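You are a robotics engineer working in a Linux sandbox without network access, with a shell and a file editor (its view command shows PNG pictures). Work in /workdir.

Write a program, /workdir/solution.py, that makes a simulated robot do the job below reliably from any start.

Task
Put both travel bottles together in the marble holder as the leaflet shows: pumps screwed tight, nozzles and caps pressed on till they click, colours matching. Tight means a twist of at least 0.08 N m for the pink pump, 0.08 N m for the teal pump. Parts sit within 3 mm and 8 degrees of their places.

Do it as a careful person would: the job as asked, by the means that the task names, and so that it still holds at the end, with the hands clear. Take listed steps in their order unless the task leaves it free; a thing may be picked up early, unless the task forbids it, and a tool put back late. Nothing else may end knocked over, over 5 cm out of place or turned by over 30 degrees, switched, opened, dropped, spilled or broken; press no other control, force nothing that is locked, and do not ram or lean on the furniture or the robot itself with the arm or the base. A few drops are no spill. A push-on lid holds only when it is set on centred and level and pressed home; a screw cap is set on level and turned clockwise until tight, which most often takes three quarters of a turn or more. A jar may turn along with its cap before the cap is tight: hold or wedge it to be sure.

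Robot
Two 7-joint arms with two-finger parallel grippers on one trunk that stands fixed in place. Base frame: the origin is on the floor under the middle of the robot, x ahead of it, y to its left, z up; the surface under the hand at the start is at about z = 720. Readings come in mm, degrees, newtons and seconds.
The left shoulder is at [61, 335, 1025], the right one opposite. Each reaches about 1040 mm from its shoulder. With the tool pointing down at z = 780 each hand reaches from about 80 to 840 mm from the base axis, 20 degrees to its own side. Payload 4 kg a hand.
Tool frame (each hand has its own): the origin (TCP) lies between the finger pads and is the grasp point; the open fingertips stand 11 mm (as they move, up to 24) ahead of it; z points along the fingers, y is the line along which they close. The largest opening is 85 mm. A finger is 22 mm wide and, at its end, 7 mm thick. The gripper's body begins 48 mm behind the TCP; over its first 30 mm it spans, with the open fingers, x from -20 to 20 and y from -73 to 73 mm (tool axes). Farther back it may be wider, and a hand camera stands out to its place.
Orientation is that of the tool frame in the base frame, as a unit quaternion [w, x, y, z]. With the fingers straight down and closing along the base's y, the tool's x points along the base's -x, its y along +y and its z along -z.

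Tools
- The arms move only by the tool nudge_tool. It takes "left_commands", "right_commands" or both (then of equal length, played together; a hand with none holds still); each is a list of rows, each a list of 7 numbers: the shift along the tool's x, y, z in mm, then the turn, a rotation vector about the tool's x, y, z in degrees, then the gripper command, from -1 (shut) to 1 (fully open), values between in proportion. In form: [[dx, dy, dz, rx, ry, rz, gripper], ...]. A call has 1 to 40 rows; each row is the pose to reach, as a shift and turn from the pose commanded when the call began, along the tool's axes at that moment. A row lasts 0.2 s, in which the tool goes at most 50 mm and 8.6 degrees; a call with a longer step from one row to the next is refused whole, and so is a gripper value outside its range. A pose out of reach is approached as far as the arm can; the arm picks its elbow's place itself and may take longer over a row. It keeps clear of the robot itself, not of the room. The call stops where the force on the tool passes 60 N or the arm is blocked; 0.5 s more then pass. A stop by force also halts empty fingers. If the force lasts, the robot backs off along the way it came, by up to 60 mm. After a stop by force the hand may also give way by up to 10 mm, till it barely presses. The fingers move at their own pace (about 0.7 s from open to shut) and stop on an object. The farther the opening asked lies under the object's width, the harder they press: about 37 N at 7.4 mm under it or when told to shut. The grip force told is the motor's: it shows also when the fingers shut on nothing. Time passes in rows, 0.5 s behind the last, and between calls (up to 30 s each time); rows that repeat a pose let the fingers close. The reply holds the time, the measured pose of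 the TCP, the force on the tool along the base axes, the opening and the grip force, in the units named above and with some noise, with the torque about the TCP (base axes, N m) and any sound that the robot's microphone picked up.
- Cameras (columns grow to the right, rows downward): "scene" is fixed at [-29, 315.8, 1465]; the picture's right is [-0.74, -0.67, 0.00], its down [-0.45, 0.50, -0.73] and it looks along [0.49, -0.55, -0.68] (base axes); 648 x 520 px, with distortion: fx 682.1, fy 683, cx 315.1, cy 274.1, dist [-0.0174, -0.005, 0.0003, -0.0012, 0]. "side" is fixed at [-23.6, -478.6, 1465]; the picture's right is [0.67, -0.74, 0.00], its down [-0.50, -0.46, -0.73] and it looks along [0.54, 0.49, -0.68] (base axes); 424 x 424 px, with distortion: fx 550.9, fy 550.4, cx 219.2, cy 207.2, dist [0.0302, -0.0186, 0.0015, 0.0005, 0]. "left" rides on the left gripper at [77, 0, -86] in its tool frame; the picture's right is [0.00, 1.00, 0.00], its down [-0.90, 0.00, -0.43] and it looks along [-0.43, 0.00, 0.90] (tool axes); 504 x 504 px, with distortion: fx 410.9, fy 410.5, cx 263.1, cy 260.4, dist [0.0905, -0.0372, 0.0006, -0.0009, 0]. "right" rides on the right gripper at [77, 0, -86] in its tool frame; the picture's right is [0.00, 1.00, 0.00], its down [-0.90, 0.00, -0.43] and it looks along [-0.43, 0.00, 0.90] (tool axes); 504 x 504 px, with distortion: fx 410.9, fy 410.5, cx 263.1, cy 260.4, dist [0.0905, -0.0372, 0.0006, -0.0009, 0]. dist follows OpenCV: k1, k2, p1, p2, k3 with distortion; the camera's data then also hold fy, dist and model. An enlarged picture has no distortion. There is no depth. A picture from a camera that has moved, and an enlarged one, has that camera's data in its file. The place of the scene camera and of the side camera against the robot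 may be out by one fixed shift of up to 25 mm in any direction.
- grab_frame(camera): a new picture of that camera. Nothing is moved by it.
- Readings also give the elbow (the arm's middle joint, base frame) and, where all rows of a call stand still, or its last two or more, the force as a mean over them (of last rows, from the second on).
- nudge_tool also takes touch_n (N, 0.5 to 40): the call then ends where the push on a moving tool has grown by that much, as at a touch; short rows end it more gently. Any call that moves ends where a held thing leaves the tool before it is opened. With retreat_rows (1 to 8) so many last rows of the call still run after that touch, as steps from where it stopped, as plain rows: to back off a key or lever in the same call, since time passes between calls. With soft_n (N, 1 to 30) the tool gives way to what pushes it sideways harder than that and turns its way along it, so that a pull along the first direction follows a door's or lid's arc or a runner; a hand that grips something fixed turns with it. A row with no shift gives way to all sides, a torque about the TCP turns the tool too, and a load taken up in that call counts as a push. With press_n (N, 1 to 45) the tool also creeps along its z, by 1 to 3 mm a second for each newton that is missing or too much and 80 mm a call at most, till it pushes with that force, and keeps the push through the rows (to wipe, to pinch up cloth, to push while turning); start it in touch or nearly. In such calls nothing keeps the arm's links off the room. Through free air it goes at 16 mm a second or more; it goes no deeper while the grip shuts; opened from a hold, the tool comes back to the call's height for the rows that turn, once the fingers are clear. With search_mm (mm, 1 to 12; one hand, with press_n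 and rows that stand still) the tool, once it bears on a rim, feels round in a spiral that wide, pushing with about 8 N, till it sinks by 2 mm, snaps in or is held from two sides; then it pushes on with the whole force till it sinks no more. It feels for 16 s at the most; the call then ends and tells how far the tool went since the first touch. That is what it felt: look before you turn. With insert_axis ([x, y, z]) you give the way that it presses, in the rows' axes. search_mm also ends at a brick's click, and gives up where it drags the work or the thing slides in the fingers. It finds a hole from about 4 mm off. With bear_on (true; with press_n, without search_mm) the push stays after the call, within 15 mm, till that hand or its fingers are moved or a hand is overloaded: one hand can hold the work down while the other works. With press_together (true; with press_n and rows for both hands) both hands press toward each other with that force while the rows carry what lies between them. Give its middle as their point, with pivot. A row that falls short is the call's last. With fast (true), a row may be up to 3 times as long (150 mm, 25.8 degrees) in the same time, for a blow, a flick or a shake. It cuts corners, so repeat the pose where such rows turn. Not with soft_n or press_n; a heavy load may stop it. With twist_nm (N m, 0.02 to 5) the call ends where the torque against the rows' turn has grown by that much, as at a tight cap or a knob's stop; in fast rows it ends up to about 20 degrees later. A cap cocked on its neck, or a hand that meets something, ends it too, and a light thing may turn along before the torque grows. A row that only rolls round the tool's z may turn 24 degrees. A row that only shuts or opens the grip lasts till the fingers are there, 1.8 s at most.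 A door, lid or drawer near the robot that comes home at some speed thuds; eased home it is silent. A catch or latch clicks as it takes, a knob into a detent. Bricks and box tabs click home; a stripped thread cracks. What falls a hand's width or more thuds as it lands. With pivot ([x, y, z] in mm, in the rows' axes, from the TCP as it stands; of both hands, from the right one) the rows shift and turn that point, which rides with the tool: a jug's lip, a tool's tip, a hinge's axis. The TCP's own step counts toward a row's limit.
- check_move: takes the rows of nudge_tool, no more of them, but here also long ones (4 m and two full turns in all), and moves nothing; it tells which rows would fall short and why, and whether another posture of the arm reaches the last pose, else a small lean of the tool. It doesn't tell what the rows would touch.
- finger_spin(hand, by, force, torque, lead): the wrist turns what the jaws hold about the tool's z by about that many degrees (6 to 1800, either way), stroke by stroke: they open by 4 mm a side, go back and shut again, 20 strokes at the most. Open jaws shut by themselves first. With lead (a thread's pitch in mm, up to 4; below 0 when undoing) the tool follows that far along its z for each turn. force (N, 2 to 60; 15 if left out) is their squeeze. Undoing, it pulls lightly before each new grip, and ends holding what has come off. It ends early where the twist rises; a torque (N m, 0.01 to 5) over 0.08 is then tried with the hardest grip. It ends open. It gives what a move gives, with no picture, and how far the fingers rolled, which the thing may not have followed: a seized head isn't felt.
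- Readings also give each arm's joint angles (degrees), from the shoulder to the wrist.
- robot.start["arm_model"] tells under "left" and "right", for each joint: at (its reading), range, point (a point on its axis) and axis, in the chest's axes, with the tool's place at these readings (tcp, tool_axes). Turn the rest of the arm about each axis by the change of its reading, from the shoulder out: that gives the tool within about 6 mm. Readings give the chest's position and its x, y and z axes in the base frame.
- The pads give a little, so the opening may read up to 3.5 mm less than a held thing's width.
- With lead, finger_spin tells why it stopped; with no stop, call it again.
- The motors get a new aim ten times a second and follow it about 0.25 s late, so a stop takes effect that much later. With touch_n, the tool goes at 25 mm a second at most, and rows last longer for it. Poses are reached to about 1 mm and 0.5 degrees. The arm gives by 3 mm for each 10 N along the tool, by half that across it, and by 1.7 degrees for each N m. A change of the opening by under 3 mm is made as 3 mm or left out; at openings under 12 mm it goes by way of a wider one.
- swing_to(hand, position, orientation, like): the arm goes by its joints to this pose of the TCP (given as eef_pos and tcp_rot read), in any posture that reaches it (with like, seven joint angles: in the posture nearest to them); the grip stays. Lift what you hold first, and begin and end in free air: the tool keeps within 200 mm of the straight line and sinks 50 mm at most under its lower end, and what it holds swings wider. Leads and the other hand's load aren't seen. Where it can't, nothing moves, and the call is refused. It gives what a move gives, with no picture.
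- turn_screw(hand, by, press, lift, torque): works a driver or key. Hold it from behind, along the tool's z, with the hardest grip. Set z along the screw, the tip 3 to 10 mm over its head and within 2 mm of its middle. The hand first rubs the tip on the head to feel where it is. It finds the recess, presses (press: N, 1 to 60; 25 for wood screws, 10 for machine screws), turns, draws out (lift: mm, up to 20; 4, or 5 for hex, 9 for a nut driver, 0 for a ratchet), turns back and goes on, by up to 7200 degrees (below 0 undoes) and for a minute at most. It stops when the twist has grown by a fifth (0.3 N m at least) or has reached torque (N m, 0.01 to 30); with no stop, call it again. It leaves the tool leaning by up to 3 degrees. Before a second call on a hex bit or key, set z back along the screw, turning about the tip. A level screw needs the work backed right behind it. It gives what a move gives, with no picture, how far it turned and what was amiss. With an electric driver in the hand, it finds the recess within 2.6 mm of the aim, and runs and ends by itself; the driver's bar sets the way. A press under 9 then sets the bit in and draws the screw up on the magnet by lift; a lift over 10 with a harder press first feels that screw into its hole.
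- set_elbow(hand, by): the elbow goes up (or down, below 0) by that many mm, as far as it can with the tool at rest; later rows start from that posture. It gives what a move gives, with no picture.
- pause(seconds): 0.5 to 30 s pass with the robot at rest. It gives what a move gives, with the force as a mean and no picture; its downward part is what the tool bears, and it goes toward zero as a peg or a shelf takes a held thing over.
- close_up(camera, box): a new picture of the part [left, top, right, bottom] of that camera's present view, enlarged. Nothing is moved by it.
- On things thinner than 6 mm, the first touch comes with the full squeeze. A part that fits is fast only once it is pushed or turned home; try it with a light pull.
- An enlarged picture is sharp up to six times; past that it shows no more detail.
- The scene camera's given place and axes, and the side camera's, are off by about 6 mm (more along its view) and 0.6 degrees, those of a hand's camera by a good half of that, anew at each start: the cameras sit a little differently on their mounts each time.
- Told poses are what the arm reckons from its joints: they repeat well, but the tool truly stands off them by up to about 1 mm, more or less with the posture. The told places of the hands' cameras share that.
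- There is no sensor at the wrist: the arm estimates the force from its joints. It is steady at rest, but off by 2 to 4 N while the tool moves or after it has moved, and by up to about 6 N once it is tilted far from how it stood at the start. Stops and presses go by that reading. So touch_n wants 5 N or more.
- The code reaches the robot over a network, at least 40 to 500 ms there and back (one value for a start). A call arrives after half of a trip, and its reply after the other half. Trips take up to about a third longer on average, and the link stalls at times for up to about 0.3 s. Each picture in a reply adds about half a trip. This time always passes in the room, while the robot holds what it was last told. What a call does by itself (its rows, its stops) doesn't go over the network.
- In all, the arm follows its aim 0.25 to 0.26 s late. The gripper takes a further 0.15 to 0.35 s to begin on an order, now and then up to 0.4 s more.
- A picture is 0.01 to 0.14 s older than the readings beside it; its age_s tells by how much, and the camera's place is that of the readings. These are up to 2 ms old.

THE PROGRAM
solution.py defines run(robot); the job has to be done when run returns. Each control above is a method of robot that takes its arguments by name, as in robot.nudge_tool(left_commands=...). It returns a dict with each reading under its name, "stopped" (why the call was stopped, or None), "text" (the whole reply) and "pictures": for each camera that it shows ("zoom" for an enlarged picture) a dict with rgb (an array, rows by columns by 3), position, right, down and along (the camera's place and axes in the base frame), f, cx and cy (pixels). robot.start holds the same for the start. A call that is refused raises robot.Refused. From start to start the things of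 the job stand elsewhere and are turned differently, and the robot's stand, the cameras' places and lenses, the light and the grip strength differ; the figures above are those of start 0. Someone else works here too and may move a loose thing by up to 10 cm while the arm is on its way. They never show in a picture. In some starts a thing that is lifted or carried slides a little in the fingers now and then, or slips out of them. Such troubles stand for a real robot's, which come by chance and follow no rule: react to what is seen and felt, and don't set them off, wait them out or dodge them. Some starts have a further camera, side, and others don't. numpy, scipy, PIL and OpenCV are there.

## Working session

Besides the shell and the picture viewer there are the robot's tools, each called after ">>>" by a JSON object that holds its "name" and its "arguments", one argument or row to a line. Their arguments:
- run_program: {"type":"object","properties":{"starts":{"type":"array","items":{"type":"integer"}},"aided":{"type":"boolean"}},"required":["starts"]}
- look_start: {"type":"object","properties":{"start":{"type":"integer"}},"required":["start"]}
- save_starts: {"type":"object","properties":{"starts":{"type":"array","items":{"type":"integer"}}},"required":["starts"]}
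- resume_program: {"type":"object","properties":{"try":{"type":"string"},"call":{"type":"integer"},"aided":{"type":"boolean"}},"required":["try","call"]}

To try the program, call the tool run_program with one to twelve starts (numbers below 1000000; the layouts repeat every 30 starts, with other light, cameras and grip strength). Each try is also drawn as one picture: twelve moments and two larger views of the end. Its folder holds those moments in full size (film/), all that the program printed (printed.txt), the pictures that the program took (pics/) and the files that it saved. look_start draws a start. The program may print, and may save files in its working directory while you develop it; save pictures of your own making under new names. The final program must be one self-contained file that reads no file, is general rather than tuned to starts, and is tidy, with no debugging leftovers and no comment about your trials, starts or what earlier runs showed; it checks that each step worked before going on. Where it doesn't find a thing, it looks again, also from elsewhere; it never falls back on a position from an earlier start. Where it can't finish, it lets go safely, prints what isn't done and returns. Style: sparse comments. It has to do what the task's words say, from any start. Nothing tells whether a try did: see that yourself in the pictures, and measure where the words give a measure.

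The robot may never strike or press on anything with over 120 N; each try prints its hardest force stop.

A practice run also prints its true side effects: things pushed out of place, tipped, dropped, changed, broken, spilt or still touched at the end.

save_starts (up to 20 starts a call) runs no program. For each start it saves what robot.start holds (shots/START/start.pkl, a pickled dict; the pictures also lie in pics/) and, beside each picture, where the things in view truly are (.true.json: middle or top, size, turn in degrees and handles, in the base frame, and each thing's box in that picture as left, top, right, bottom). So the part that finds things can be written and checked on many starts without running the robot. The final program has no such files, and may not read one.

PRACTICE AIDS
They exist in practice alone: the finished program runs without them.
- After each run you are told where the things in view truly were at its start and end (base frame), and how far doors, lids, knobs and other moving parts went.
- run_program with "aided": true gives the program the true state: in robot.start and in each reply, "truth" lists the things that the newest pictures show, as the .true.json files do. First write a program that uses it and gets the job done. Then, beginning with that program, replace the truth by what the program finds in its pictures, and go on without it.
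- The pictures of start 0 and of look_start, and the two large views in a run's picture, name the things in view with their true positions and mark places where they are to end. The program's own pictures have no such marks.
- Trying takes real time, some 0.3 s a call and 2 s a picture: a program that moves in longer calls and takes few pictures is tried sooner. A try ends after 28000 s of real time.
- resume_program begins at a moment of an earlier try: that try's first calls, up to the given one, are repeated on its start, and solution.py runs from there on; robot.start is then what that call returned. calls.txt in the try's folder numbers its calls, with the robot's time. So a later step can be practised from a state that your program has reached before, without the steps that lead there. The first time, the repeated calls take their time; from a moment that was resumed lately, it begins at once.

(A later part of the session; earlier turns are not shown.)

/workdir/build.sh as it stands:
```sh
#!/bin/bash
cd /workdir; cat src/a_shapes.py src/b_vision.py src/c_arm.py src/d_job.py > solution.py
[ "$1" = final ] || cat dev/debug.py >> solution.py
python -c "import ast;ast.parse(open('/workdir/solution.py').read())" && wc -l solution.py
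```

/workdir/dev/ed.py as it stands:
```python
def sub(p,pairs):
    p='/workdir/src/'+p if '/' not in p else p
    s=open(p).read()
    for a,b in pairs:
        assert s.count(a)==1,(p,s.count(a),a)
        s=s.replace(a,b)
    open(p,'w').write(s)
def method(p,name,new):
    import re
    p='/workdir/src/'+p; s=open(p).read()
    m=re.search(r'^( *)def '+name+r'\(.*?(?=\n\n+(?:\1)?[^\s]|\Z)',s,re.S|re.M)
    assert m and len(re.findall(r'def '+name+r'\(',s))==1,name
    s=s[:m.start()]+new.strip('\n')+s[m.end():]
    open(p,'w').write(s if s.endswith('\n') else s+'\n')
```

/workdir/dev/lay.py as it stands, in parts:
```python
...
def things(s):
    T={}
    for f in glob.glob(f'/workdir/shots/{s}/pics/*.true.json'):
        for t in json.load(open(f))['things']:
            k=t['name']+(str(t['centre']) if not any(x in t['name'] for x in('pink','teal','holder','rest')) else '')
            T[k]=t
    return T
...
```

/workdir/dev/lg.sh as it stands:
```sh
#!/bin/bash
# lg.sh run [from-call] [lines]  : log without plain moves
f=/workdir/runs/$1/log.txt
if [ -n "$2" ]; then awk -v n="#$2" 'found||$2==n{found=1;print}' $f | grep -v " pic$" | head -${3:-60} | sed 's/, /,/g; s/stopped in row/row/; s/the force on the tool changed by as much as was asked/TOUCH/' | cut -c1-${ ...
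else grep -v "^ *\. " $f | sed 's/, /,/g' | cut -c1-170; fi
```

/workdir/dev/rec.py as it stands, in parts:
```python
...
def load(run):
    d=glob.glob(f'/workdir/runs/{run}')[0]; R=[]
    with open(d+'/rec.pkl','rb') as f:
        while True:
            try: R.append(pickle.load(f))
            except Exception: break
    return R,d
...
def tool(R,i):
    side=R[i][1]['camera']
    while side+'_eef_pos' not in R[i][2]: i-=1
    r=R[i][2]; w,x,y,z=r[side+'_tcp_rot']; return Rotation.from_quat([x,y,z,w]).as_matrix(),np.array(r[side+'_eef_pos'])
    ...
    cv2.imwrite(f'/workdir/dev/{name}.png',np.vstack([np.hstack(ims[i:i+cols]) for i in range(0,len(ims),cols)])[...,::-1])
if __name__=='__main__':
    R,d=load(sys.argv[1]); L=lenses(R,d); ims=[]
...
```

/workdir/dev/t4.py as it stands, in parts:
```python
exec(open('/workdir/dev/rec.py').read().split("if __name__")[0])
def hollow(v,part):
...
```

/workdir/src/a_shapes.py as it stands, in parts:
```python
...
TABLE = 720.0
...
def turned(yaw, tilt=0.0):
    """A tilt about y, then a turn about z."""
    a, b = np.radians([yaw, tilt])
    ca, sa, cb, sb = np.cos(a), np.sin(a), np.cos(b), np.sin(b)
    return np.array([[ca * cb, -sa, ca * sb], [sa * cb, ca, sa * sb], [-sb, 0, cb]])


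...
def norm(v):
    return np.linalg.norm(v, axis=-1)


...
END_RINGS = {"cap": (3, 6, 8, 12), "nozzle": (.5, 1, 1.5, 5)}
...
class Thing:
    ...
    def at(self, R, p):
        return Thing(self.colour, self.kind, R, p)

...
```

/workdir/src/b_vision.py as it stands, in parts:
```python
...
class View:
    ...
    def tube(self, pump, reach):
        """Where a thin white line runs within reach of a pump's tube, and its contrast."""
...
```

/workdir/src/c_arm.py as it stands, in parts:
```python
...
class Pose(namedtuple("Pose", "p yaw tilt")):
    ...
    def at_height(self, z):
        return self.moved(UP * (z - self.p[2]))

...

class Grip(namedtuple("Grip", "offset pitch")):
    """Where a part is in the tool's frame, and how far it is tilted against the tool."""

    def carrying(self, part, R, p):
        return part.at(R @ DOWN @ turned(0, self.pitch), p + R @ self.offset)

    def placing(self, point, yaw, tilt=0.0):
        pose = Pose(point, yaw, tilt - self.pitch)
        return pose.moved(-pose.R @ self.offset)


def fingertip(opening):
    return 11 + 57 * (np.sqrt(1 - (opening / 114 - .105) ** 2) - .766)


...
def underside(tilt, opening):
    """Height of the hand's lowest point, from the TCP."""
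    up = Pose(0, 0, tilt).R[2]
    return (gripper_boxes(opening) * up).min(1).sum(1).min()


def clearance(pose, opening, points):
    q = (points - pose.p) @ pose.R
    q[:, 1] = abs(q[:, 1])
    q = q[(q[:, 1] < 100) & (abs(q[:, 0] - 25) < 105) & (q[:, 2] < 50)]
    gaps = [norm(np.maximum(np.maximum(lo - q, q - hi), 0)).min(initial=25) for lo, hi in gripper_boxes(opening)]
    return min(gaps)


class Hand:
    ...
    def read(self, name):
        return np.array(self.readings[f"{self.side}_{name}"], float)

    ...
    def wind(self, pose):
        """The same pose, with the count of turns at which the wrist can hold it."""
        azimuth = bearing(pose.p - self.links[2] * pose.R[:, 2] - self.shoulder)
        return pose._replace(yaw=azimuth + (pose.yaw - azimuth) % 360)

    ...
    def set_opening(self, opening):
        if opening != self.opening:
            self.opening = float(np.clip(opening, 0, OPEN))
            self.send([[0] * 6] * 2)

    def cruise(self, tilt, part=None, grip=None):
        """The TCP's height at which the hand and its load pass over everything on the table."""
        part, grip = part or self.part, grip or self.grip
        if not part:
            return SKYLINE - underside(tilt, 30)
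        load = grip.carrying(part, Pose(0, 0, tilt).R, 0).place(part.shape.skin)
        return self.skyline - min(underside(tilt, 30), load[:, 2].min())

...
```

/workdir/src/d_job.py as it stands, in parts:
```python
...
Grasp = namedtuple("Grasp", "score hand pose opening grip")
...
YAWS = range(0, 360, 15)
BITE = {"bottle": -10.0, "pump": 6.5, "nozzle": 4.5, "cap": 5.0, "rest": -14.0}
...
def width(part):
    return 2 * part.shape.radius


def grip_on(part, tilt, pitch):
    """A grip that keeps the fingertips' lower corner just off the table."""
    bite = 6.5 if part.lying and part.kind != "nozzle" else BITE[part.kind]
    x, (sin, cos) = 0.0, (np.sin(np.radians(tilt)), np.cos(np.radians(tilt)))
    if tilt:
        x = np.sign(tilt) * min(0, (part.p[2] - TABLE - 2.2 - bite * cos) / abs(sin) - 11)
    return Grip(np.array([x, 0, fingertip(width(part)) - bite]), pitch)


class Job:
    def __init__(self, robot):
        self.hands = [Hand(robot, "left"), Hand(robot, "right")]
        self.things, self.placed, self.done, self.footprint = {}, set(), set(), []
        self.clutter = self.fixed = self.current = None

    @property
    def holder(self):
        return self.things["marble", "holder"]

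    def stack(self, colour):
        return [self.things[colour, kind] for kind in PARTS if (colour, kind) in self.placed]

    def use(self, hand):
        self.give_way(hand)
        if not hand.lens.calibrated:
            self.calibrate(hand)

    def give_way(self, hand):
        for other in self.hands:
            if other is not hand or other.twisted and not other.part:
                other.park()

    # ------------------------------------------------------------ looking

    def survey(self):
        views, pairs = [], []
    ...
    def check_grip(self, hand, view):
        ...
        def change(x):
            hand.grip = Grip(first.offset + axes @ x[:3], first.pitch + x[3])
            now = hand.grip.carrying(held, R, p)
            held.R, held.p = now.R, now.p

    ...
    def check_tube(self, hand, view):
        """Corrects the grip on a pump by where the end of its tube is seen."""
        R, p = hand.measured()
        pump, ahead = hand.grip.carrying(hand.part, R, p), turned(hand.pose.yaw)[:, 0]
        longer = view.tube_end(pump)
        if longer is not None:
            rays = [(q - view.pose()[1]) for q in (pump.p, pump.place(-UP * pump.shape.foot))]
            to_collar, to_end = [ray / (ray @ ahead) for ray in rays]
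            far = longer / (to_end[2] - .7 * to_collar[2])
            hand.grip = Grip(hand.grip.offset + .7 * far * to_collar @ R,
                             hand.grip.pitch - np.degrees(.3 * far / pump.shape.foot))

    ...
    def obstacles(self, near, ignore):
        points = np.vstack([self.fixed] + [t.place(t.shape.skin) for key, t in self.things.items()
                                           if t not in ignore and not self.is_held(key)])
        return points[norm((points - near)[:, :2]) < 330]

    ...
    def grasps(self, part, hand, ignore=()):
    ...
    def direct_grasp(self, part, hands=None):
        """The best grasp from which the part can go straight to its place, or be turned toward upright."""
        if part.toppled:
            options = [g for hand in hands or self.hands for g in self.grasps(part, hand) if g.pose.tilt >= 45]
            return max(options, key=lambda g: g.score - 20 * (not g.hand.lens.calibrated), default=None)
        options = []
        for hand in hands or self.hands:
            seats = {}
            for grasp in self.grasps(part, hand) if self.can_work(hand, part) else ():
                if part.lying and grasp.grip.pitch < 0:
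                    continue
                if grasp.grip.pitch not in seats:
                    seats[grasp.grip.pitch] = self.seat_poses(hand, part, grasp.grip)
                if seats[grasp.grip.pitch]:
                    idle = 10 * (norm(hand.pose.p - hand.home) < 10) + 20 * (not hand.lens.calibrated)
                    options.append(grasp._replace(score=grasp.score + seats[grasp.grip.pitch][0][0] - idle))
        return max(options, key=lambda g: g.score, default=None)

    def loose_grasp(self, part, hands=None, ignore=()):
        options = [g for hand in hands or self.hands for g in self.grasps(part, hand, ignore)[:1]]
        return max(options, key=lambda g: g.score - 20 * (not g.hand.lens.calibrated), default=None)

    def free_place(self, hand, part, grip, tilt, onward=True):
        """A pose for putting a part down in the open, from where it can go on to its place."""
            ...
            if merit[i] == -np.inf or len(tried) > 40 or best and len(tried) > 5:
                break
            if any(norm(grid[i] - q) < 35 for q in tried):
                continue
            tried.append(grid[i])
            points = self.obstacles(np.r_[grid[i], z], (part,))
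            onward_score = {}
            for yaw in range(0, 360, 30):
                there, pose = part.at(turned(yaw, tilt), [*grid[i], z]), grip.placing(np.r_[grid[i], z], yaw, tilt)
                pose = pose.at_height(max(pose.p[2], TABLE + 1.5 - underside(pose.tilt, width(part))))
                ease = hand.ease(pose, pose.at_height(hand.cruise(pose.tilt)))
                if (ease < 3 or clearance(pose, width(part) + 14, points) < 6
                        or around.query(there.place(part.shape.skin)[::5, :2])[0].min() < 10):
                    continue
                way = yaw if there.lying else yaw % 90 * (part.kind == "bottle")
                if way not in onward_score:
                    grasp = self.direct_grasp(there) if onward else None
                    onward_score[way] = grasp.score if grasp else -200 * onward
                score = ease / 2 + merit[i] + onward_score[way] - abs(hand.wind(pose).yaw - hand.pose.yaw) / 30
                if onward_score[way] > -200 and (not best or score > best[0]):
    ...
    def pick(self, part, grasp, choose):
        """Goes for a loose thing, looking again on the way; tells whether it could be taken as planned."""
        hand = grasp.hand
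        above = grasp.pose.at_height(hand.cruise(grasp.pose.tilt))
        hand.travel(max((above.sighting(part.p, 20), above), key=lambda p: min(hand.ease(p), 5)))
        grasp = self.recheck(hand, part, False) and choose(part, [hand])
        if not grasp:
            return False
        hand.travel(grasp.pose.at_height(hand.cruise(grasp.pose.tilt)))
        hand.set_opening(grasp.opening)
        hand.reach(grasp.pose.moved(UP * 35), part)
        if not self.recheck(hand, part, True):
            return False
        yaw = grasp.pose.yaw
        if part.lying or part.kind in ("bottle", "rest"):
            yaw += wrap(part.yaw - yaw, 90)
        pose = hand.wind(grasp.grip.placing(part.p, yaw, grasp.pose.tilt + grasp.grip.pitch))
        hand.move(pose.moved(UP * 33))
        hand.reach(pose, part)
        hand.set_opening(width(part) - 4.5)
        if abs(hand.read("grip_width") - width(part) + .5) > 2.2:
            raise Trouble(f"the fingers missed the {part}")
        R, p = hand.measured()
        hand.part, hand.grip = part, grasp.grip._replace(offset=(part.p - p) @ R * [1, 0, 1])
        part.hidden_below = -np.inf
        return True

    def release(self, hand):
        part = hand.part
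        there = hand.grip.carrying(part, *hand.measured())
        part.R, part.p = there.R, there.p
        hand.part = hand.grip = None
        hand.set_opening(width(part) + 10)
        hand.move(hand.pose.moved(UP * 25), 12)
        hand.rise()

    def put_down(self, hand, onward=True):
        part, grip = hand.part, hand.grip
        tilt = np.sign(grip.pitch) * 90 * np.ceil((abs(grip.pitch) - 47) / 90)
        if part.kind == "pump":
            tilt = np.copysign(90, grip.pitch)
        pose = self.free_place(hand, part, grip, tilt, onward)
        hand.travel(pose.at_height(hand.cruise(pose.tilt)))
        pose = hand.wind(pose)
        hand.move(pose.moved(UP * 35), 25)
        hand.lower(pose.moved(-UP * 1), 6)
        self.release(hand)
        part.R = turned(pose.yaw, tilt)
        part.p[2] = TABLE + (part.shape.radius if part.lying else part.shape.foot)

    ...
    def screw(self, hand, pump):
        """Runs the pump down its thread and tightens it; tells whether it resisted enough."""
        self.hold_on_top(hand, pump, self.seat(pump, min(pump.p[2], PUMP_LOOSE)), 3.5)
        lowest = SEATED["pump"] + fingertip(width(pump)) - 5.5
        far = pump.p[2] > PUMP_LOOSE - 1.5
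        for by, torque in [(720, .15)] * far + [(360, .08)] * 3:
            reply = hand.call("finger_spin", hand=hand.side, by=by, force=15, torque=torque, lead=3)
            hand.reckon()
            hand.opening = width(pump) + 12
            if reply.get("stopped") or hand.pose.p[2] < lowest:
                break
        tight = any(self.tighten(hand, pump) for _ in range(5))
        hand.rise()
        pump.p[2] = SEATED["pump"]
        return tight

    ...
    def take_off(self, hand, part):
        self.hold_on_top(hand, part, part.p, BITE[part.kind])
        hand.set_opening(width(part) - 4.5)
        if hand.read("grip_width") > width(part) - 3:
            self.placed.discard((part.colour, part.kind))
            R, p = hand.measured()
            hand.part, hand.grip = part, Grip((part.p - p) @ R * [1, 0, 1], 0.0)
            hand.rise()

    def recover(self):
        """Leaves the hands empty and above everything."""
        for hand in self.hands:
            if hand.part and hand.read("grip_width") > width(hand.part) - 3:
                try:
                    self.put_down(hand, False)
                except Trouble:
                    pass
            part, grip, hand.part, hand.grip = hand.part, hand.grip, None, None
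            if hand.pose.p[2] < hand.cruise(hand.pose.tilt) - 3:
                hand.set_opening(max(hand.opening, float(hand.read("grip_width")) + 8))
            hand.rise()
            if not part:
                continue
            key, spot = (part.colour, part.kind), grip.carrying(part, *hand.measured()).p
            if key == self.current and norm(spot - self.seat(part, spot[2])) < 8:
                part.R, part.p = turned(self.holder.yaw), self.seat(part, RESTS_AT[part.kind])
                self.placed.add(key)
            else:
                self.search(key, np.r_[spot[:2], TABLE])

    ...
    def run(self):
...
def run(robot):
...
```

>>> {"name": "run_program", "arguments": {
  "starts": [3,7,0,4,15,20]
}}

```text
start 3: the program crashed; ended at 248 s after 139 calls; force stops 0; side effects: none; picture: runs/020_start3/film.png
truly, at the start (base frame, mm): marble bottle holder middle [493.0, 129.0, 734.0], turned 178.0 degrees; pink travel bottle middle [419.0, 25.0, 755.0], turned -21.0 degrees; teal travel bottle middle [606.0, -78.0, 755.0], turned -27.0 degrees; pink pump middle [371.0, 70.0, 734.0], turned -63.0 degrees; pink nozzle middle [527.0, -193.0, 727.0], turned -68.0 degrees; pink bottle cap middle [400.0, 222.0, 733.0], turned -135.0 degrees; teal pump middle [329.0, -115.0, 734.0], turned -119.0 degrees; teal nozzle middle [580.0, -20.0, 727.0], turned 69.0 degrees; teal bottle cap middle [342.0, 173.0, 733.0], turned 101.0 degrees; opal globe middle [506.0, -247.0, 741.0], turned -180.0 degrees; opal globe middle [579.0, -247.0, 741.0], turned -180.0 degrees; opal globe middle [433.0, -247.0, 741.0], turned -180.0 degrees; vanity mirror middle [508.0, -415.0, 738.0], turned -90.0 degrees; pump rest middle [518.0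, -90.0, 749.0], turned -90.0 degrees; leaflet middle [767.0, -415.0, 853.0], turned -90.0 degrees; leaflet middle [777.0, 48.0, 853.0], turned -88.0 degrees
truly, at the end (base frame, mm): marble bottle holder middle [493.0, 129.0, 734.0], turned 178.0 degrees; pink travel bottle middle [534.0, 127.0, 762.0], turned -1.0 degrees; teal travel bottle middle [454.0, 130.0, 763.0], turned -1.0 degrees; pink pump middle [534.0, 127.0, 785.0], turned 173.0 degrees; pink nozzle middle [527.0, -193.0, 727.0], turned -68.0 degrees; pink bottle cap middle [400.0, 222.0, 733.0], turned -135.0 degrees; teal pump middle [329.0, -115.0, 734.0], turned -119.0 degrees; teal nozzle middle [580.0, -20.0, 727.0], turned 69.0 degrees; teal bottle cap middle [342.0, 173.0, 733.0], turned 101.0 degrees; pump rest middle [518.0, -90.0, 749.0], turned -90.0 degrees; leaflet middle [777.0, 48.0, 853.0], turned -88.0 degrees; opal globe middle [506.0, -247.0, 741.0], turned -180.0 degrees; opal globe middle [579.0, -247.0, 741.0], turned -180.0 degrees; opal globe middle [433.0, -247.0, 741.0], turned -180.0 degrees
Traceback (most recent call last):
  File "solution.py", line 1602, in run
    t=time.time(); job=Job(_Robot(robot)); job.run(); L('end',f'{time.time()-t:.0f}s')
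                                           ~~~~~~~^^
  File "solution.py", line 1531, in run
    if key[0] not in given_up and not self.attempt(self.mount, key):
                                      ~~~~~~~~~~~~^^^^^^^^^^^^^^^^^
  File "solution.py", line 1509, in attempt
    step(*arguments)
    ~~~~^^^^^^^^^^^^
  File "solution.py", line 1566, in g
    r=f(self,*a,**k)
  File "solution.py", line 1473, in mount
    fast = self.screw(hand, part) if kind == "pump" else self.press_from_above(hand, part) or high < 1
           ~~~~~~~~~~^^^^^^^^^^^^
  File "solution.py", line 1566, in g
    r=f(self,*a,**k)
  File "solution.py", line 1413, in screw
    for by, torque in [(720, .15)] * far + [(360, .08)] * 3:
                      ~~~~~~~~~~~~~^~~~~
TypeError: can't multiply sequence by non-int of type 'numpy.bool'

start 7: the program crashed; ended at 308 s after 175 calls; force stops 0; side effects: none; picture: runs/020_start7/film.png
truly, at the start (base frame, mm): marble bottle holder middle [523.0, 62.0, 734.0], turned 142.0 degrees; pink travel bottle middle [387.0, 10.0, 755.0], turned 175.0 degrees; teal travel bottle middle [328.0, -101.0, 755.0], turned 162.0 degrees; pink pump middle [401.0, 106.0, 734.0], turned 65.0 degrees; pink nozzle middle [411.0, 188.0, 727.0], turned 42.0 degrees; pink bottle cap middle [398.0, 235.0, 733.0], turned -135.0 degrees; teal pump middle [481.0, 206.0, 734.0], turned -6.0 degrees; teal nozzle middle [594.0, -166.0, 727.0], turned -35.0 degrees; teal bottle cap middle [588.0, 251.0, 733.0], turned -42.0 degrees; pump rest middle [518.0, -90.0, 749.0], turned -90.0 degrees; opal globe middle [433.0, -247.0, 741.0], turned 180.0 degrees; opal globe middle [506.0, -247.0, 741.0], turned 180.0 degrees; opal globe middle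 [579.0, -247.0, 741.0], turned 180.0 degrees; leaflet middle [755.0, 28.0, 853.0], turned -92.0 degrees; led module middle [348.0, -300.0, 735.0], turned 180.0 degrees; led module middle [348.0, -347.0, 735.0], turned 180.0 degrees
truly, at the end (base frame, mm): marble bottle holder middle [523.0, 62.0, 734.0], turned 142.0 degrees; pink travel bottle middle [555.0, 37.0, 762.0], turned 142.0 degrees; teal travel bottle middle [492.0, 87.0, 763.0], turned 142.0 degrees; pink pump middle [555.0, 37.0, 785.0], turned 67.0 degrees; pink nozzle middle [411.0, 188.0, 727.0], turned 42.0 degrees; pink bottle cap middle [398.0, 235.0, 733.0], turned -135.0 degrees; teal pump middle [481.0, 206.0, 734.0], turned -6.0 degrees; teal nozzle middle [594.0, -166.0, 727.0], turned -35.0 degrees; teal bottle cap middle [588.0, 251.0, 733.0], turned -42.0 degrees; pump rest middle [518.0, -90.0, 749.0], turned -90.0 degrees; leaflet middle [755.0, 28.0, 853.0], turned -92.0 degrees; opal globe middle [579.0, -247.0, 741.0], turned 180.0 degrees; opal globe middle [506.0, -247.0, 741.0], turned 180.0 degrees; opal globe middle [433.0, -247.0, 741.0], turned 180.0 degrees; led module middle [348.0, -488.0, 735.0], turned 180.0 degrees; led module middle [348.0, -441.0, 735.0], turned 180.0 degrees
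Retrying: the pink pump slipped out of the fingers
Traceback (most recent call last):
  File "solution.py", line 1602, in run
    t=time.time(); job=Job(_Robot(robot)); job.run(); L('end',f'{time.time()-t:.0f}s')
                                           ~~~~~~~^^
  File "solution.py", line 1531, in run
    if key[0] not in given_up and not self.attempt(self.mount, key):
                                      ~~~~~~~~~~~~^^^^^^^^^^^^^^^^^
  File "solution.py", line 1509, in attempt
    step(*arguments)
    ~~~~^^^^^^^^^^^^
  File "solution.py", line 1566, in g
    r=f(self,*a,**k)
  File "solution.py", line 1473, in mount
    fast = self.screw(hand, part) if kind == "pump" else self.press_from_above(hand, part) or high < 1
           ~~~~~~~~~~^^^^^^^^^^^^
  File "solution.py", line 1566, in g
    r=f(self,*a,**k)
  File "solution.py", line 1413, in screw
    for by, torque in [(720, .15)] * far + [(360, .08)] * 3:
                      ~~~~~~~~~~~~~^~~~~
TypeError: can't multiply sequence by non-int of type 'numpy.bool'

start 0: the program crashed; ended at 290 s after 167 calls; force stops 0; side effects: none; picture: runs/020_start0/film.png
truly, at the start (base frame, mm): marble bottle holder middle [591.0, 23.0, 734.0], turned 60.0 degrees; pink travel bottle middle [349.0, -102.0, 755.0], turned -146.0 degrees; teal travel bottle middle [461.0, 9.0, 755.0], turned 121.0 degrees; pink pump middle [502.0, -214.0, 734.0], turned -45.0 degrees; pink nozzle middle [315.0, -163.0, 727.0], turned -123.0 degrees; pink bottle cap middle [492.0, 148.0, 733.0], turned -13.0 degrees; teal pump middle [537.0, -157.0, 734.0], turned -19.0 degrees; teal nozzle middle [384.0, -34.0, 727.0], turned -107.0 degrees; teal bottle cap middle [383.0, -200.0, 733.0], turned -80.0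 degrees; opal globe middle [433.0, -347.0, 741.0], turned 180.0 degrees; opal globe middle [506.0, -347.0, 741.0], turned 180.0 degrees; led module middle [348.0, -400.0, 735.0], turned 180.0 degrees; opal globe middle [579.0, -347.0, 741.0], turned 180.0 degrees; pump rest middle [473.0, -152.0, 749.0], turned -110.0 degrees; led module middle [348.0, -447.0, 735.0], turned 180.0 degrees; led module middle [348.0, -494.0, 735.0], turned 180.0 degrees
truly, at the end (base frame, mm): marble bottle holder middle [591.0, 23.0, 734.0], turned 60.0 degrees; pink travel bottle middle [571.0, -12.0, 763.0], turned -120.0 degrees; teal travel bottle middle [611.0, 57.0, 762.0], turned 150.0 degrees; pink pump middle [511.0, -289.0, 733.0], turned 46.0 degrees; pink nozzle middle [315.0, -163.0, 727.0], turned -123.0 degrees; pink bottle cap middle [492.0, 148.0, 733.0], turned -13.0 degrees; teal pump middle [611.0, 57.0, 785.0], turned -90.0 degrees; teal nozzle middle [384.0, -34.0, 727.0], turned -107.0 degrees; teal bottle cap middle [383.0, -200.0, 733.0], turned -80.0 degrees; leaflet middle [776.0, -62.0, 853.0], turned -89.0 degrees; pump rest middle [473.0, -152.0, 749.0], turned -110.0 degrees; opal globe middle [579.0, -347.0, 741.0], turned 180.0 degrees; opal globe middle [506.0, -347.0, 741.0], turned 180.0 degrees; opal globe middle [433.0, -347.0, 741.0], turned 180.0 degrees
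Retrying: there is no way to take the pink pump
Retrying: there is no way to take the pink pump
Retrying: there is no way to take the pink pump
Retrying: there is no way to take the pink pump
Retrying: there is no way to take the pink pump
Retrying: there is no way to take the pink pump
Retrying: there is no way to take the pink pump
Traceback (most recent call last):
  File "solution.py", line 1602, in run
    t=time.time(); job=Job(_Robot(robot)); job.run(); L('end',f'{time.time()-t:.0f}s')
                                           ~~~~~~~^^
  File "solution.py", line 1531, in run
    if key[0] not in given_up and not self.attempt(self.mount, key):
                                      ~~~~~~~~~~~~^^^^^^^^^^^^^^^^^
  File "solution.py", line 1509, in attempt
    step(*arguments)
    ~~~~^^^^^^^^^^^^
  File "solution.py", line 1566, in g
    r=f(self,*a,**k)
  File "solution.py", line 1473, in mount
    fast = self.screw(hand, part) if kind == "pump" else self.press_from_above(hand, part) or high < 1
           ~~~~~~~~~~^^^^^^^^^^^^
  File "solution.py", line 1566, in g
    r=f(self,*a,**k)
  File "solution.py", line 1413, in screw
    for by, torque in [(720, .15)] * far + [(360, .08)] * 3:
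                      ~~~~~~~~~~~~~^~~~~
TypeError: can't multiply sequence by non-int of type 'numpy.bool'

start 4: the program crashed; ended at 328 s after 174 calls; force stops 0; side effects: none; picture: runs/020_start4/film.png
truly, at the start (base frame, mm): marble bottle holder middle [268.0, 12.0, 734.0], turned 87.0 degrees; pink travel bottle middle [449.0, -42.0, 755.0], turned -86.0 degrees; teal travel bottle middle [520.0, -264.0, 755.0], turned 20.0 degrees; pink pump middle [401.0, -147.0, 734.0], turned -86.0 degrees; pink nozzle middle [294.0, -152.0, 727.0], turned 134.0 degrees; pink bottle cap middle [420.0, 83.0, 733.0], turned 134.0 degrees; teal pump middle [342.0, -42.0, 734.0], turned 80.0 degrees; teal nozzle middle [461.0, -255.0, 727.0], turned 39.0 degrees; teal bottle cap middle [362.0, 98.0, 733.0], turned -46.0 degrees; opal globe middle [456.0, -347.0, 741.0], turned 180.0 degrees; opal globe middle [529.0, -347.0, 741.0], turned 180.0 degrees; opal globe middle [383.0, -347.0, 741.0], turned 180.0 degrees; leaflet middle [759.0, -67.0, 853.0], turned -94.0 degrees; pump rest middle [460.0, -121.0, 749.0], turned -65.0 degrees; led module middle [298.0, -400.0, 735.0], turned 180.0 degrees; led module middle [298.0, -447.0, 735.0], turned 180.0 degrees
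truly, at the end (base frame, mm): marble bottle holder middle [268.0, 12.0, 734.0], turned 87.0 degrees; pink travel bottle middle [266.0, -28.0, 762.0], turned -93.0 degrees; teal travel bottle middle [271.0, 52.0, 763.0], turned -93.0 degrees; pink pump middle [266.0, -28.0, 785.0], turned -48.0 degrees; pink nozzle middle [294.0, -152.0, 727.0], turned 134.0 degrees; pink bottle cap middle [420.0, 83.0, 733.0], turned 134.0 degrees; teal pump middle [342.0, -42.0, 734.0], turned 80.0 degrees; teal nozzle middle [461.0, -255.0, 727.0], turned 39.0 degrees; teal bottle cap middle [362.0, 98.0, 733.0], turned -46.0 degrees; pump rest middle [490.0, -114.0, 749.0], turned -65.0 degrees; opal globe middle [383.0, -347.0, 741.0], turned 180.0 degrees; opal globe middle [456.0, -347.0, 741.0], turned 180.0 degrees; led module middle [298.0, -400.0, 735.0], turned 180.0 degrees; opal globe middle [529.0, -347.0, 741.0], turned 180.0 degrees; led module middle [298.0, -447.0, 735.0], turned 180.0 degrees
Traceback (most recent call last):
  File "solution.py", line 1602, in run
    t=time.time(); job=Job(_Robot(robot)); job.run(); L('end',f'{time.time()-t:.0f}s')
                                           ~~~~~~~^^
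  File "solution.py", line 1531, in run
    if key[0] not in given_up and not self.attempt(self.mount, key):
                                      ~~~~~~~~~~~~^^^^^^^^^^^^^^^^^
  File "solution.py", line 1509, in attempt
    step(*arguments)
    ~~~~^^^^^^^^^^^^
  File "solution.py", line 1566, in g
    r=f(self,*a,**k)
  File "solution.py", line 1473, in mount
    fast = self.screw(hand, part) if kind == "pump" else self.press_from_above(hand, part) or high < 1
           ~~~~~~~~~~^^^^^^^^^^^^
  File "solution.py", line 1566, in g
    r=f(self,*a,**k)
  File "solution.py", line 1413, in screw
    for by, torque in [(720, .15)] * far + [(360, .08)] * 3:
                      ~~~~~~~~~~~~~^~~~~
TypeError: can't multiply sequence by non-int of type 'numpy.bool'

start 15: the program crashed; ended at 281 s after 153 calls; force stops 0; side effects: none; picture: runs/020_start15/film.png
truly, at the start (base frame, mm): marble bottle holder middle [515.0, -34.0, 734.0], turned -92.0 degrees; pink travel bottle middle [615.0, 49.0, 755.0], turned 88.0 degrees; teal travel bottle middle [292.0, 45.0, 755.0], turned 69.0 degrees; pink pump middle [441.0, -58.0, 734.0], turned 95.0 degrees; pink nozzle middle [627.0, -116.0, 727.0], turned 62.0 degrees; pink bottle cap middle [406.0, 96.0, 733.0], turned -106.0 degrees; teal pump middle [471.0, -140.0, 734.0], turned 59.0 degrees; teal nozzle middle [385.0, -29.0, 727.0], turned -106.0 degrees; teal bottle cap middle [617.0, 107.0, 733.0], turned 67.0 degrees; opal globe middle [506.0, -297.0, 741.0], turned 180.0 degrees; pump rest middle [529.0, -170.0, 749.0], turned -92.0 degrees; opal globe middle [433.0, -297.0, 741.0], turned 180.0 degrees; opal globe middle [579.0, -297.0, 741.0], turned 180.0 degrees; led module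 middle [348.0, -350.0, 735.0], turned 180.0 degrees; led module middle [348.0, -397.0, 735.0], turned 180.0 degrees; leaflet middle [812.0, 1.0, 853.0], turned -89.0 degrees
truly, at the end (base frame, mm): marble bottle holder middle [515.0, -34.0, 734.0], turned -92.0 degrees; pink travel bottle middle [517.0, 6.0, 762.0], turned 88.0 degrees; teal travel bottle middle [513.0, -74.0, 763.0], turned 88.0 degrees; pink pump middle [517.0, 6.0, 785.0], turned 87.0 degrees; pink nozzle middle [627.0, -116.0, 727.0], turned 62.0 degrees; pink bottle cap middle [406.0, 96.0, 733.0], turned -106.0 degrees; teal pump middle [471.0, -140.0, 734.0], turned 59.0 degrees; teal nozzle middle [385.0, -29.0, 727.0], turned -106.0 degrees; teal bottle cap middle [617.0, 107.0, 733.0], turned 67.0 degrees; pump rest middle [529.0, -170.0, 749.0], turned -92.0 degrees; leaflet middle [812.0, 1.0, 853.0], turned -89.0 degrees; opal globe middle [506.0, -297.0, 741.0], turned 180.0 degrees; opal globe middle [579.0, -297.0, 741.0], turned 180.0 degrees; opal globe middle [433.0, -297.0, 741.0], turned 180.0 degrees; led module middle [348.0, -491.0, 735.0], turned 180.0 degrees; led module middle [348.0, -444.0, 735.0], turned 180.0 degrees
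Traceback (most recent call last):
  File "solution.py", line 1602, in run
    t=time.time(); job=Job(_Robot(robot)); job.run(); L('end',f'{time.time()-t:.0f}s')
                                           ~~~~~~~^^
  File "solution.py", line 1531, in run
    if key[0] not in given_up and not self.attempt(self.mount, key):
                                      ~~~~~~~~~~~~^^^^^^^^^^^^^^^^^
  File "solution.py", line 1509, in attempt
    step(*arguments)
    ~~~~^^^^^^^^^^^^
  File "solution.py", line 1566, in g
    r=f(self,*a,**k)
  File "solution.py", line 1473, in mount
    fast = self.screw(hand, part) if kind == "pump" else self.press_from_above(hand, part) or high < 1
           ~~~~~~~~~~^^^^^^^^^^^^
  File "solution.py", line 1566, in g
    r=f(self,*a,**k)
  File "solution.py", line 1413, in screw
    for by, torque in [(720, .15)] * far + [(360, .08)] * 3:
                      ~~~~~~~~~~~~~^~~~~
TypeError: can't multiply sequence by non-int of type 'numpy.bool'

start 20: the program crashed; ended at 311 s after 152 calls; force stops 0; side effects: none; picture: runs/020_start20/film.png
truly, at the start (base frame, mm): marble bottle holder middle [601.0, -91.0, 734.0], turned 174.0 degrees; pink travel bottle middle [416.0, 76.0, 755.0], turned -113.0 degrees; teal travel bottle middle [385.0, -173.0, 755.0], turned 31.0 degrees; pink pump middle [592.0, 90.0, 734.0], turned 92.0 degrees; pink nozzle middle [540.0, -13.0, 727.0], turned 74.0 degrees; pink bottle cap middle [447.0, -33.0, 733.0], turned 83.0 degrees; teal pump middle [622.0, -281.0, 734.0], turned 24.0 degrees; teal nozzle middle [587.0, 10.0, 727.0], turned 160.0 degrees; teal bottle cap middle [356.0, -15.0, 733.0], turned 18.0 degrees; opal globe middle [483.0, -347.0, 741.0], turned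 -180.0 degrees; opal globe middle [556.0, -347.0, 741.0], turned -180.0 degrees; led module middle [398.0, -400.0, 735.0], turned -180.0 degrees; opal globe middle [629.0, -347.0, 741.0], turned -180.0 degrees; led module middle [398.0, -447.0, 735.0], turned -180.0 degrees; vanity mirror middle [558.0, -515.0, 738.0], turned -90.0 degrees; led module middle [398.0, -494.0, 735.0], turned -180.0 degrees
truly, at the end (base frame, mm): marble bottle holder middle [601.0, -91.0, 734.0], turned 174.0 degrees; pink travel bottle middle [641.0, -95.0, 762.0], turned 174.0 degrees; teal travel bottle middle [561.0, -86.0, 763.0], turned -5.0 degrees; pink pump middle [641.0, -95.0, 785.0], turned 139.0 degrees; pink nozzle middle [540.0, -13.0, 727.0], turned 74.0 degrees; pink bottle cap middle [447.0, -33.0, 733.0], turned 83.0 degrees; teal pump middle [622.0, -281.0, 734.0], turned 24.0 degrees; teal nozzle middle [587.0, 10.0, 727.0], turned 160.0 degrees; teal bottle cap middle [356.0, -15.0, 733.0], turned 18.0 degrees; pump rest middle [568.0, -190.0, 749.0], turned -90.0 degrees; leaflet middle [853.0, -62.0, 853.0], turned -89.0 degrees; opal globe middle [629.0, -347.0, 741.0], turned -180.0 degrees; opal globe middle [556.0, -347.0, 741.0], turned -180.0 degrees; opal globe middle [483.0, -347.0, 741.0], turned -180.0 degrees; led module middle [398.0, -400.0, 735.0], turned -180.0 degrees; led module middle [398.0, -447.0, 735.0], turned -180.0 degrees
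Traceback (most recent call last):
  File "solution.py", line 1602, in run
    t=time.time(); job=Job(_Robot(robot)); job.run(); L('end',f'{time.time()-t:.0f}s')
                                           ~~~~~~~^^
  File "solution.py", line 1531, in run
    if key[0] not in given_up and not self.attempt(self.mount, key):
                                      ~~~~~~~~~~~~^^^^^^^^^^^^^^^^^
  File "solution.py", line 1509, in attempt
    step(*arguments)
    ~~~~^^^^^^^^^^^^
  File "solution.py", line 1566, in g
    r=f(self,*a,**k)
  File "solution.py", line 1473, in mount
    fast = self.screw(hand, part) if kind == "pump" else self.press_from_above(hand, part) or high < 1
           ~~~~~~~~~~^^^^^^^^^^^^
  File "solution.py", line 1566, in g
    r=f(self,*a,**k)
  File "solution.py", line 1413, in screw
    for by, torque in [(720, .15)] * far + [(360, .08)] * 3:
                      ~~~~~~~~~~~~~^~~~~
TypeError: can't multiply sequence by non-int of type 'numpy.bool'
```

```bash
cd /workdir && sed -i 's/far = pump.p\[2\] > PUMP_LOOSE - 1.5/far = bool(pump.p[2] > PUMP_LOOSE - 1.5)/' src/d_job.py && dev/lg.sh 020_start0 | awk '/^mount \[pink,pump\]/{c=1} c' | head -24 | cut -c1-170;  awk '/^mount \[pink,pump\]/{c=1} c' runs/020_start0/log.txt | grep "^ *\." | head -24 | sed 's/, /,/g' | cut -c1-170
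```

```text
mount [pink,pump]
 calibrate right
  update [V,V,V,V,V,V] 9
   -> [[teal,nozzle],[marble,holder],[teal,pump],[pink,cap]] 
  ->  [-3.6,1.6,4.2][ 0.14 -0.25  0.08] | agree mhol:1.00 mhol:.99 mhol:1.00 mhol:.59 mhol:.61 mhol:.25 tpum:.00 tpum:.77 tpum:.68 tpum:.81 tpum:.88 tpum:.68 tnoz:.00 tno
 pick <pink pump [515.6,-229.0,733.5] y-40 l90.0> G(113,right,P([524.2,-236.2,746.8],-40,45),41) 
  recheck right <pink pump [515.6,-229.0,733.5] y-40 l90.0> False
   -> True <pink pump [514.0,-225.9,733.5] y-44 l90.0> | agree ppum:1.00 tpum:.79 tcap:1.00 wres:.86
  recheck right <pink pump [514.0,-225.9,733.5] y-44 l90.0> True
   search [pink,pump] [514.0,-225.9,733.5] | agree ppum:.00
    update [V,V,V,V] 4
     -> [[teal,pump],[pink,nozzle],[pink,pump],[teal,cap],[wood,rest]] 
   -> False <pink pump [514.0,-225.9,733.5] y-44 l90.0>
  -> False None
 make_room <pink pump [523.5,-301.1,733.4] y-40 l90.0>
  !! there is no way to take the pink pump
recover
mount [pink,pump]
 make_room <pink pump [523.5,-301.1,733.4] y-40 l90.0>
  !! there is no way to take the pink pump
recover
mount [pink,pump]
 make_room <pink pump [523.5,-301.1,733.4] y-40 l90.0>
  !! there is no way to take the pink pump
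 . #111  l  180.3 [425.7,273.1,972.5] F [0.4,-0.6,0.8] Mz -0.04 w 85.3 J [11,13,3,106,-1,61,59] 
 . #112  l  184.9 [299.8,479.5,1080.1] F [1.0,-0.2,0.2] Mz -0.07 w 85.3 J [-8,-5,23,104,2,80,-1] 
  . #113  r  189.9 [569.2,27.7,875.1] F [-0.4,-1.3,-1.3] Mz -0.01 w 85.3 J [34,51,-2,58,2,71,-124] 
  . #114 pic
  . #115  r  192.8 [631.9,-64.6,965.3] F [-1.5,-0.6,-0.6] Mz -0.06 w 85.3 J [21,49,-12,46,9,85,-69] 
  . #116 pic
  . #117  r  195.7 [603.3,-8.8,874.9] F [0.9,0.5,0.9] Mz -0.01 w 85.3 J [22,54,-22,55,19,74,-33] 
  . #118 pic
  . #119  r  198.7 [556.9,-33.5,966.4] F [-0.9,-2.7,-0.7] Mz -0.1 w 85.3 J [15,44,-34,62,23,80,10] 
  . #120 pic
  . #121  r  201.6 [581.0,-52.5,875.6] F [-0.4,-0.6,0.5] Mz 0.05 w 85.3 J [9,54,-43,67,35,72,54] 
  . #122 pic
  . #123  r  204.5 [500.7,24.7,965.5] F [0.6,-1.3,1.3] Mz 0.03 w 85.3 J [15,49,-56,65,39,84,88] 
  . #124 set_elbow r {'by': 150} 206.6 [500.8,24.5,965.6] F [0.7,-0.3,0.1] Mz -0.02 w 85.3 J [30,40,-17,66,11,76,106] {'right hand out of reach,approached as far as the a
  . #125 pic
  . #126  r  210.6 [523.8,-236.7,866.4] F [-1.1,1.5,5.3] Mz 0.08 w 85.3 J [-14,61,-23,60,-9,95,138] 
   . #127 pic
  . #128  r  212.1 [522.2,-233.9,867.0] F [-0.7,0.1,2.7] Mz -0.11 w 85.3 J [-16,60,-23,64,-11,91,136] 
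  . #129  r  213.7 [522.3,-233.8,866.9] F [-0.6,0.0,2.7] Mz -0.08 w 40.5 J [-16,60,-23,64,-11,91,136] 
  . #130  r {'touch_n': 8} 219.4 [521.9,-233.7,782.5] F [-0.1,-0.1,5.7] Mz -0.09 w 40.5 J [-15,67,-21,65,-10,84,140] 
   . #131 pic
   . #132  r  221.2 [521.8,-233.3,866.9] F [-0.5,0.8,2.9] Mz -0.19 w 40.5 J [-16,60,-23,64,-11,91,136] 
    . #133  r  223.0 [521.8,-233.3,866.8] F [-0.3,0.8,3.0] Mz -0.17 w 85.3 J [-16,60,-23,64,-11,91,136] 
    . #134  r  225.6 [502.8,-213.5,976.0] F [0.6,-0.9,0.0] Mz -0.06 w 85.3 J [4,25,-15,89,7,67,112] 
```

```bash
cd /workdir && python dev/rec.py 020_start0 127 131 135 139
```

```text
(no output)
```

View /workdir/dev/a.png

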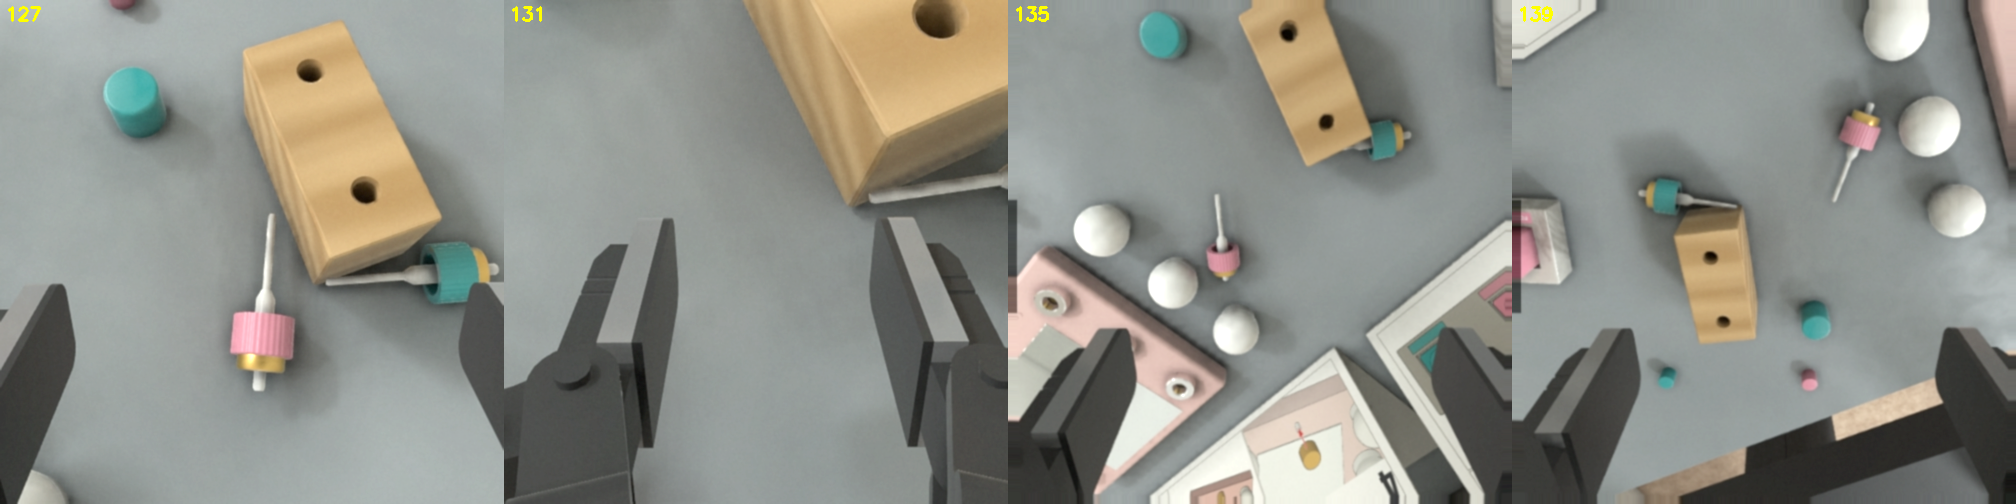

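```bash
cd /workdir && cat > dev/e1.py <<'E'
import sys; sys.path.insert(0,'/workdir/dev')
from ed import *
sub('c_arm.py',[('''class Grip(namedtuple("Grip", "offset pitch")):
    """Where a part is in the tool's frame, and how far it is tilted against the tool."""
''','''class Grip(namedtuple("Grip", "offset pitch width skew", defaults=[0])):
    """Where a part is in the tool's frame, how it is tilted and turned against it, and its width there."""
'''),('turned(0, self.pitch), p + R','turned(self.skew, self.pitch), p + R')])
method('d_job.py','grip_on','''def grip_on(part, tilt, pitch):
    """A grip that keeps the fingertips' lower corner just off the table."""
    bite = 6.5 if part.lying and part.kind != "nozzle" else BITE[part.kind]
    x, (sin, cos) = 0.0, (np.sin(np.radians(tilt)), np.cos(np.radians(tilt)))
    if tilt:
        x = np.sign(tilt) * min(0, (part.p[2] - TABLE - 2.2 - bite * cos) / abs(sin) - 11)
    return Grip(np.array([x, 0, fingertip(width(part)) - bite]), pitch, width(part))


def usual_ways(part):
    """How a thing can be taken as it lies: the tool's yaw and tilt, and the grip."""
    if part.lying:
        ways = [(part.yaw, tilt, 90 - tilt) for tilt in (45, 35, 55, 20, 0, -20)]
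        ways += [(part.yaw + 180, tilt, -90 - tilt) for tilt in (0, 20, 35, -20)]
    elif part.lean > 90:
        ways = [(yaw, tilt, 180 - tilt) for yaw in YAWS for tilt in (0, 20, 45, 55)]
    else:
        step = {"bottle": 90, "rest": 180}.get(part.kind, 15)
        ways = [(part.yaw + turn, tilt, -tilt) for turn in range(0, 360, step) for tilt in (0, 20, 35)]
    return [(yaw, tilt, grip_on(part, tilt, pitch)) for yaw, tilt, pitch in ways]


def odd_ways(part):
    """Ways to fetch a thing out of a corner: off its middle, by its ends, or a pump by its tube."""
    plain, ways = [(yaw, grip) for yaw, tilt, grip in usual_ways(part) if not tilt], []
    if part.lying and part.kind in END_RINGS:
        plain += [(yaw - 90, grip._replace(skew=90, width=2 * part.shape.foot)) for yaw, grip in plain]
    for yaw, grip in plain:
        far = 22 if part.kind == "rest" or part.kind == "bottle" and part.lying else 7
        ways += [(yaw, 0, grip._replace(offset=grip.offset + [x, 0, 0])) for x in (0, -far, far)]
        if part.kind == "pump":
            offset = np.array([-np.sign(grip.pitch) * 46, 0, fingertip(4.4) - 6.5])
            ways.append((yaw, 0, Grip(offset, grip.pitch, 4.4)))
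    return ways
''')
method('d_job.py','grasps','''    def grasps(self, part, hand, ways=usual_ways, ignore=()):
        points, found = self.obstacles(part.p, (part, *ignore)), []
        for yaw, tilt, grip in ways(part):
            pose = grip.placing(part.p, yaw, tilt + grip.pitch)
            ease = hand.ease(pose, pose.at_height(hand.cruise(tilt, part, grip)))
            for spare in (14, 8) if ease > 0 else ():
                room = clearance(pose, grip.width + spare, points)
                if room > 1:
                    cost = abs(tilt - 45) / 2 if part.lean > 45 else abs(tilt) * 1.5
                    cost += (14 - spare) + abs(hand.wind(pose).yaw - hand.pose.yaw) / 40
                    cost += 20 * (not hand.lens.calibrated) + 10 * (ways is odd_ways)
                    found.append(Grasp(ease + 4 * min(room, 10) - cost, hand, pose, grip.width + spare, grip))
        return found
''')
method('d_job.py','loose_grasp','''    def loose_grasp(self, part, hands=None, ignore=()):
        options = [g for hand in hands or self.hands for ways in (usual_ways, odd_ways)
                   for g in self.grasps(part, hand, ways, ignore)]
        return max(options, key=lambda g: g.score, default=None)
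''')
sub('d_job.py',[('''            return max(options, key=lambda g: g.score - 20 * (not g.hand.lens.calibrated), default=None)
        options = []''','''            return max(options, key=lambda g: g.score, default=None)
        options = []'''),
('idle = 10 * (norm(hand.pose.p - hand.home) < 10) + 20 * (not hand.lens.calibrated)','idle = 10 * (norm(hand.pose.p - hand.home) < 10)'),
('hand.grip = Grip(first.offset + axes @ x[:3], first.pitch + x[3])','hand.grip = first._replace(offset=first.offset + axes @ x[:3], pitch=first.pitch + x[3])'),
('''            hand.grip = Grip(hand.grip.offset + .7 * far * to_collar @ R,
                             hand.grip.pitch - np.degrees(.3 * far / pump.shape.foot))''','''            hand.grip = hand.grip._replace(offset=hand.grip.offset + .7 * far * to_collar @ R,
                                           pitch=hand.grip.pitch - np.degrees(.3 * far / pump.shape.foot))'''),
('''                there, pose = part.at(turned(yaw, tilt), [*grid[i], z]), grip.placing(np.r_[grid[i], z], yaw, tilt)
                pose = pose.at_height(max(pose.p[2], TABLE + 1.5 - underside(pose.tilt, width(part))))
''','''                there = part.at(turned(yaw + grip.skew, tilt), [*grid[i], z])
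                pose = grip.placing(there.p, yaw, tilt)
                pose = pose.at_height(max(pose.p[2], TABLE + 1.5 - underside(pose.tilt, grip.width)))
'''),
('if (ease < 3 or clearance(pose, width(part) + 14, points) < 6','if (ease < 3 or clearance(pose, grip.width + 14, points) < 6'),
('''        hand.set_opening(width(part) - 4.5)
        if abs(hand.read("grip_width") - width(part) + .5) > 2.2:''','''        hand.set_opening(grasp.grip.width - 4.5)
        if abs(hand.read("grip_width") - grasp.grip.width + .5) > 2.2:'''),
('''        hand.part = hand.grip = None
        hand.set_opening(width(part) + 10)''','''        opening, hand.part, hand.grip = hand.grip.width + 10, None, None
        hand.set_opening(opening)'''),
('part.R = turned(pose.yaw, tilt)','part.R = turned(pose.yaw + grip.skew, tilt)'),
('Grip((part.p - p) @ R * [1, 0, 1], 0.0)','Grip((part.p - p) @ R * [1, 0, 1], 0.0, width(part))'),
('> width(hand.part) - 3:','> hand.grip.width - 3:'),
])
E
python dev/e1.py && ./build.sh && cat > dev/replay.py <<'E'
"""replay(run, n): runs the current code against the recorded replies till call n; gives the job"""
exec(open('/workdir/dev/rec.py').read().split("if __name__")[0])
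class Halt(BaseException): pass
class Replay:
    class Refused(Exception): pass
    def __init__(s,R,n): s.R=R; s.i=0; s.n=n; s.start=R[0][2]
    def __getattr__(s,name):
        def f(**k):
            s.i+=1
            if s.i>s.n or s.i>=len(s.R) or s.R[s.i][0]!=name: print('halt at',s.i,name); raise Halt
            return s.R[s.i][2]
        return f
def replay(run,n):
    R,d=load(run); job=Job(Replay(R,n))
    try: job.run()
    except Halt: pass
    return job,R
E
cat > dev/t5.py <<'E'
exec(open('/workdir/dev/replay.py').read())
job,R=replay('020_start0',50)
for g in (433,506,579):
    d=norm(job.fixed[:,:2]-[g,-347]); P=job.fixed[(d<36)]; d=d[d<36]
    print(g,len(P),np.percentile(d,[50,90,99,100]).round(1),P.min(0),P.max(0))
p=job.things['pink','pump']; p.R,p.p=turned(-44,90),np.array([523.5,-301.1,733.4])
for h in job.hands:
    for ways in (usual_ways,odd_ways):
        for g in job.grasps(p,h,ways): print(h.side,round(g.score),g.pose.tilt,g.opening,g.grip)
E
time python dev/t5.py
```

```text
1623 solution.py
halt at 51 nudge_tool
433 1659 [19.7 26.1 28.6 30.5] [ 414. -372.  720.] [ 459. -324.  762.]
506 2004 [19.6 25.6 30.2 32.8] [ 483. -372.  720.] [ 534. -324.  765.]
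579 1560 [20.  25.7 27.7 28.4] [ 561. -372.  720.] [ 606. -321.  765.]
right -5 0 18.4 Grip(offset=array([-46.        ,   0.        ,  17.71219252]), pitch=90, width=4.4, skew=0)
right -11 0 12.4 Grip(offset=array([-46.        ,   0.        ,  17.71219252]), pitch=90, width=4.4, skew=0)
right -1 0 18.4 Grip(offset=array([46.        ,  0.        , 17.71219252]), pitch=-90, width=4.4, skew=0)
right -7 0 12.4 Grip(offset=array([46.        ,  0.        , 17.71219252]), pitch=-90, width=4.4, skew=0)
real	0m8.515s
user	0m7.299s
sys	0m1.278s
```

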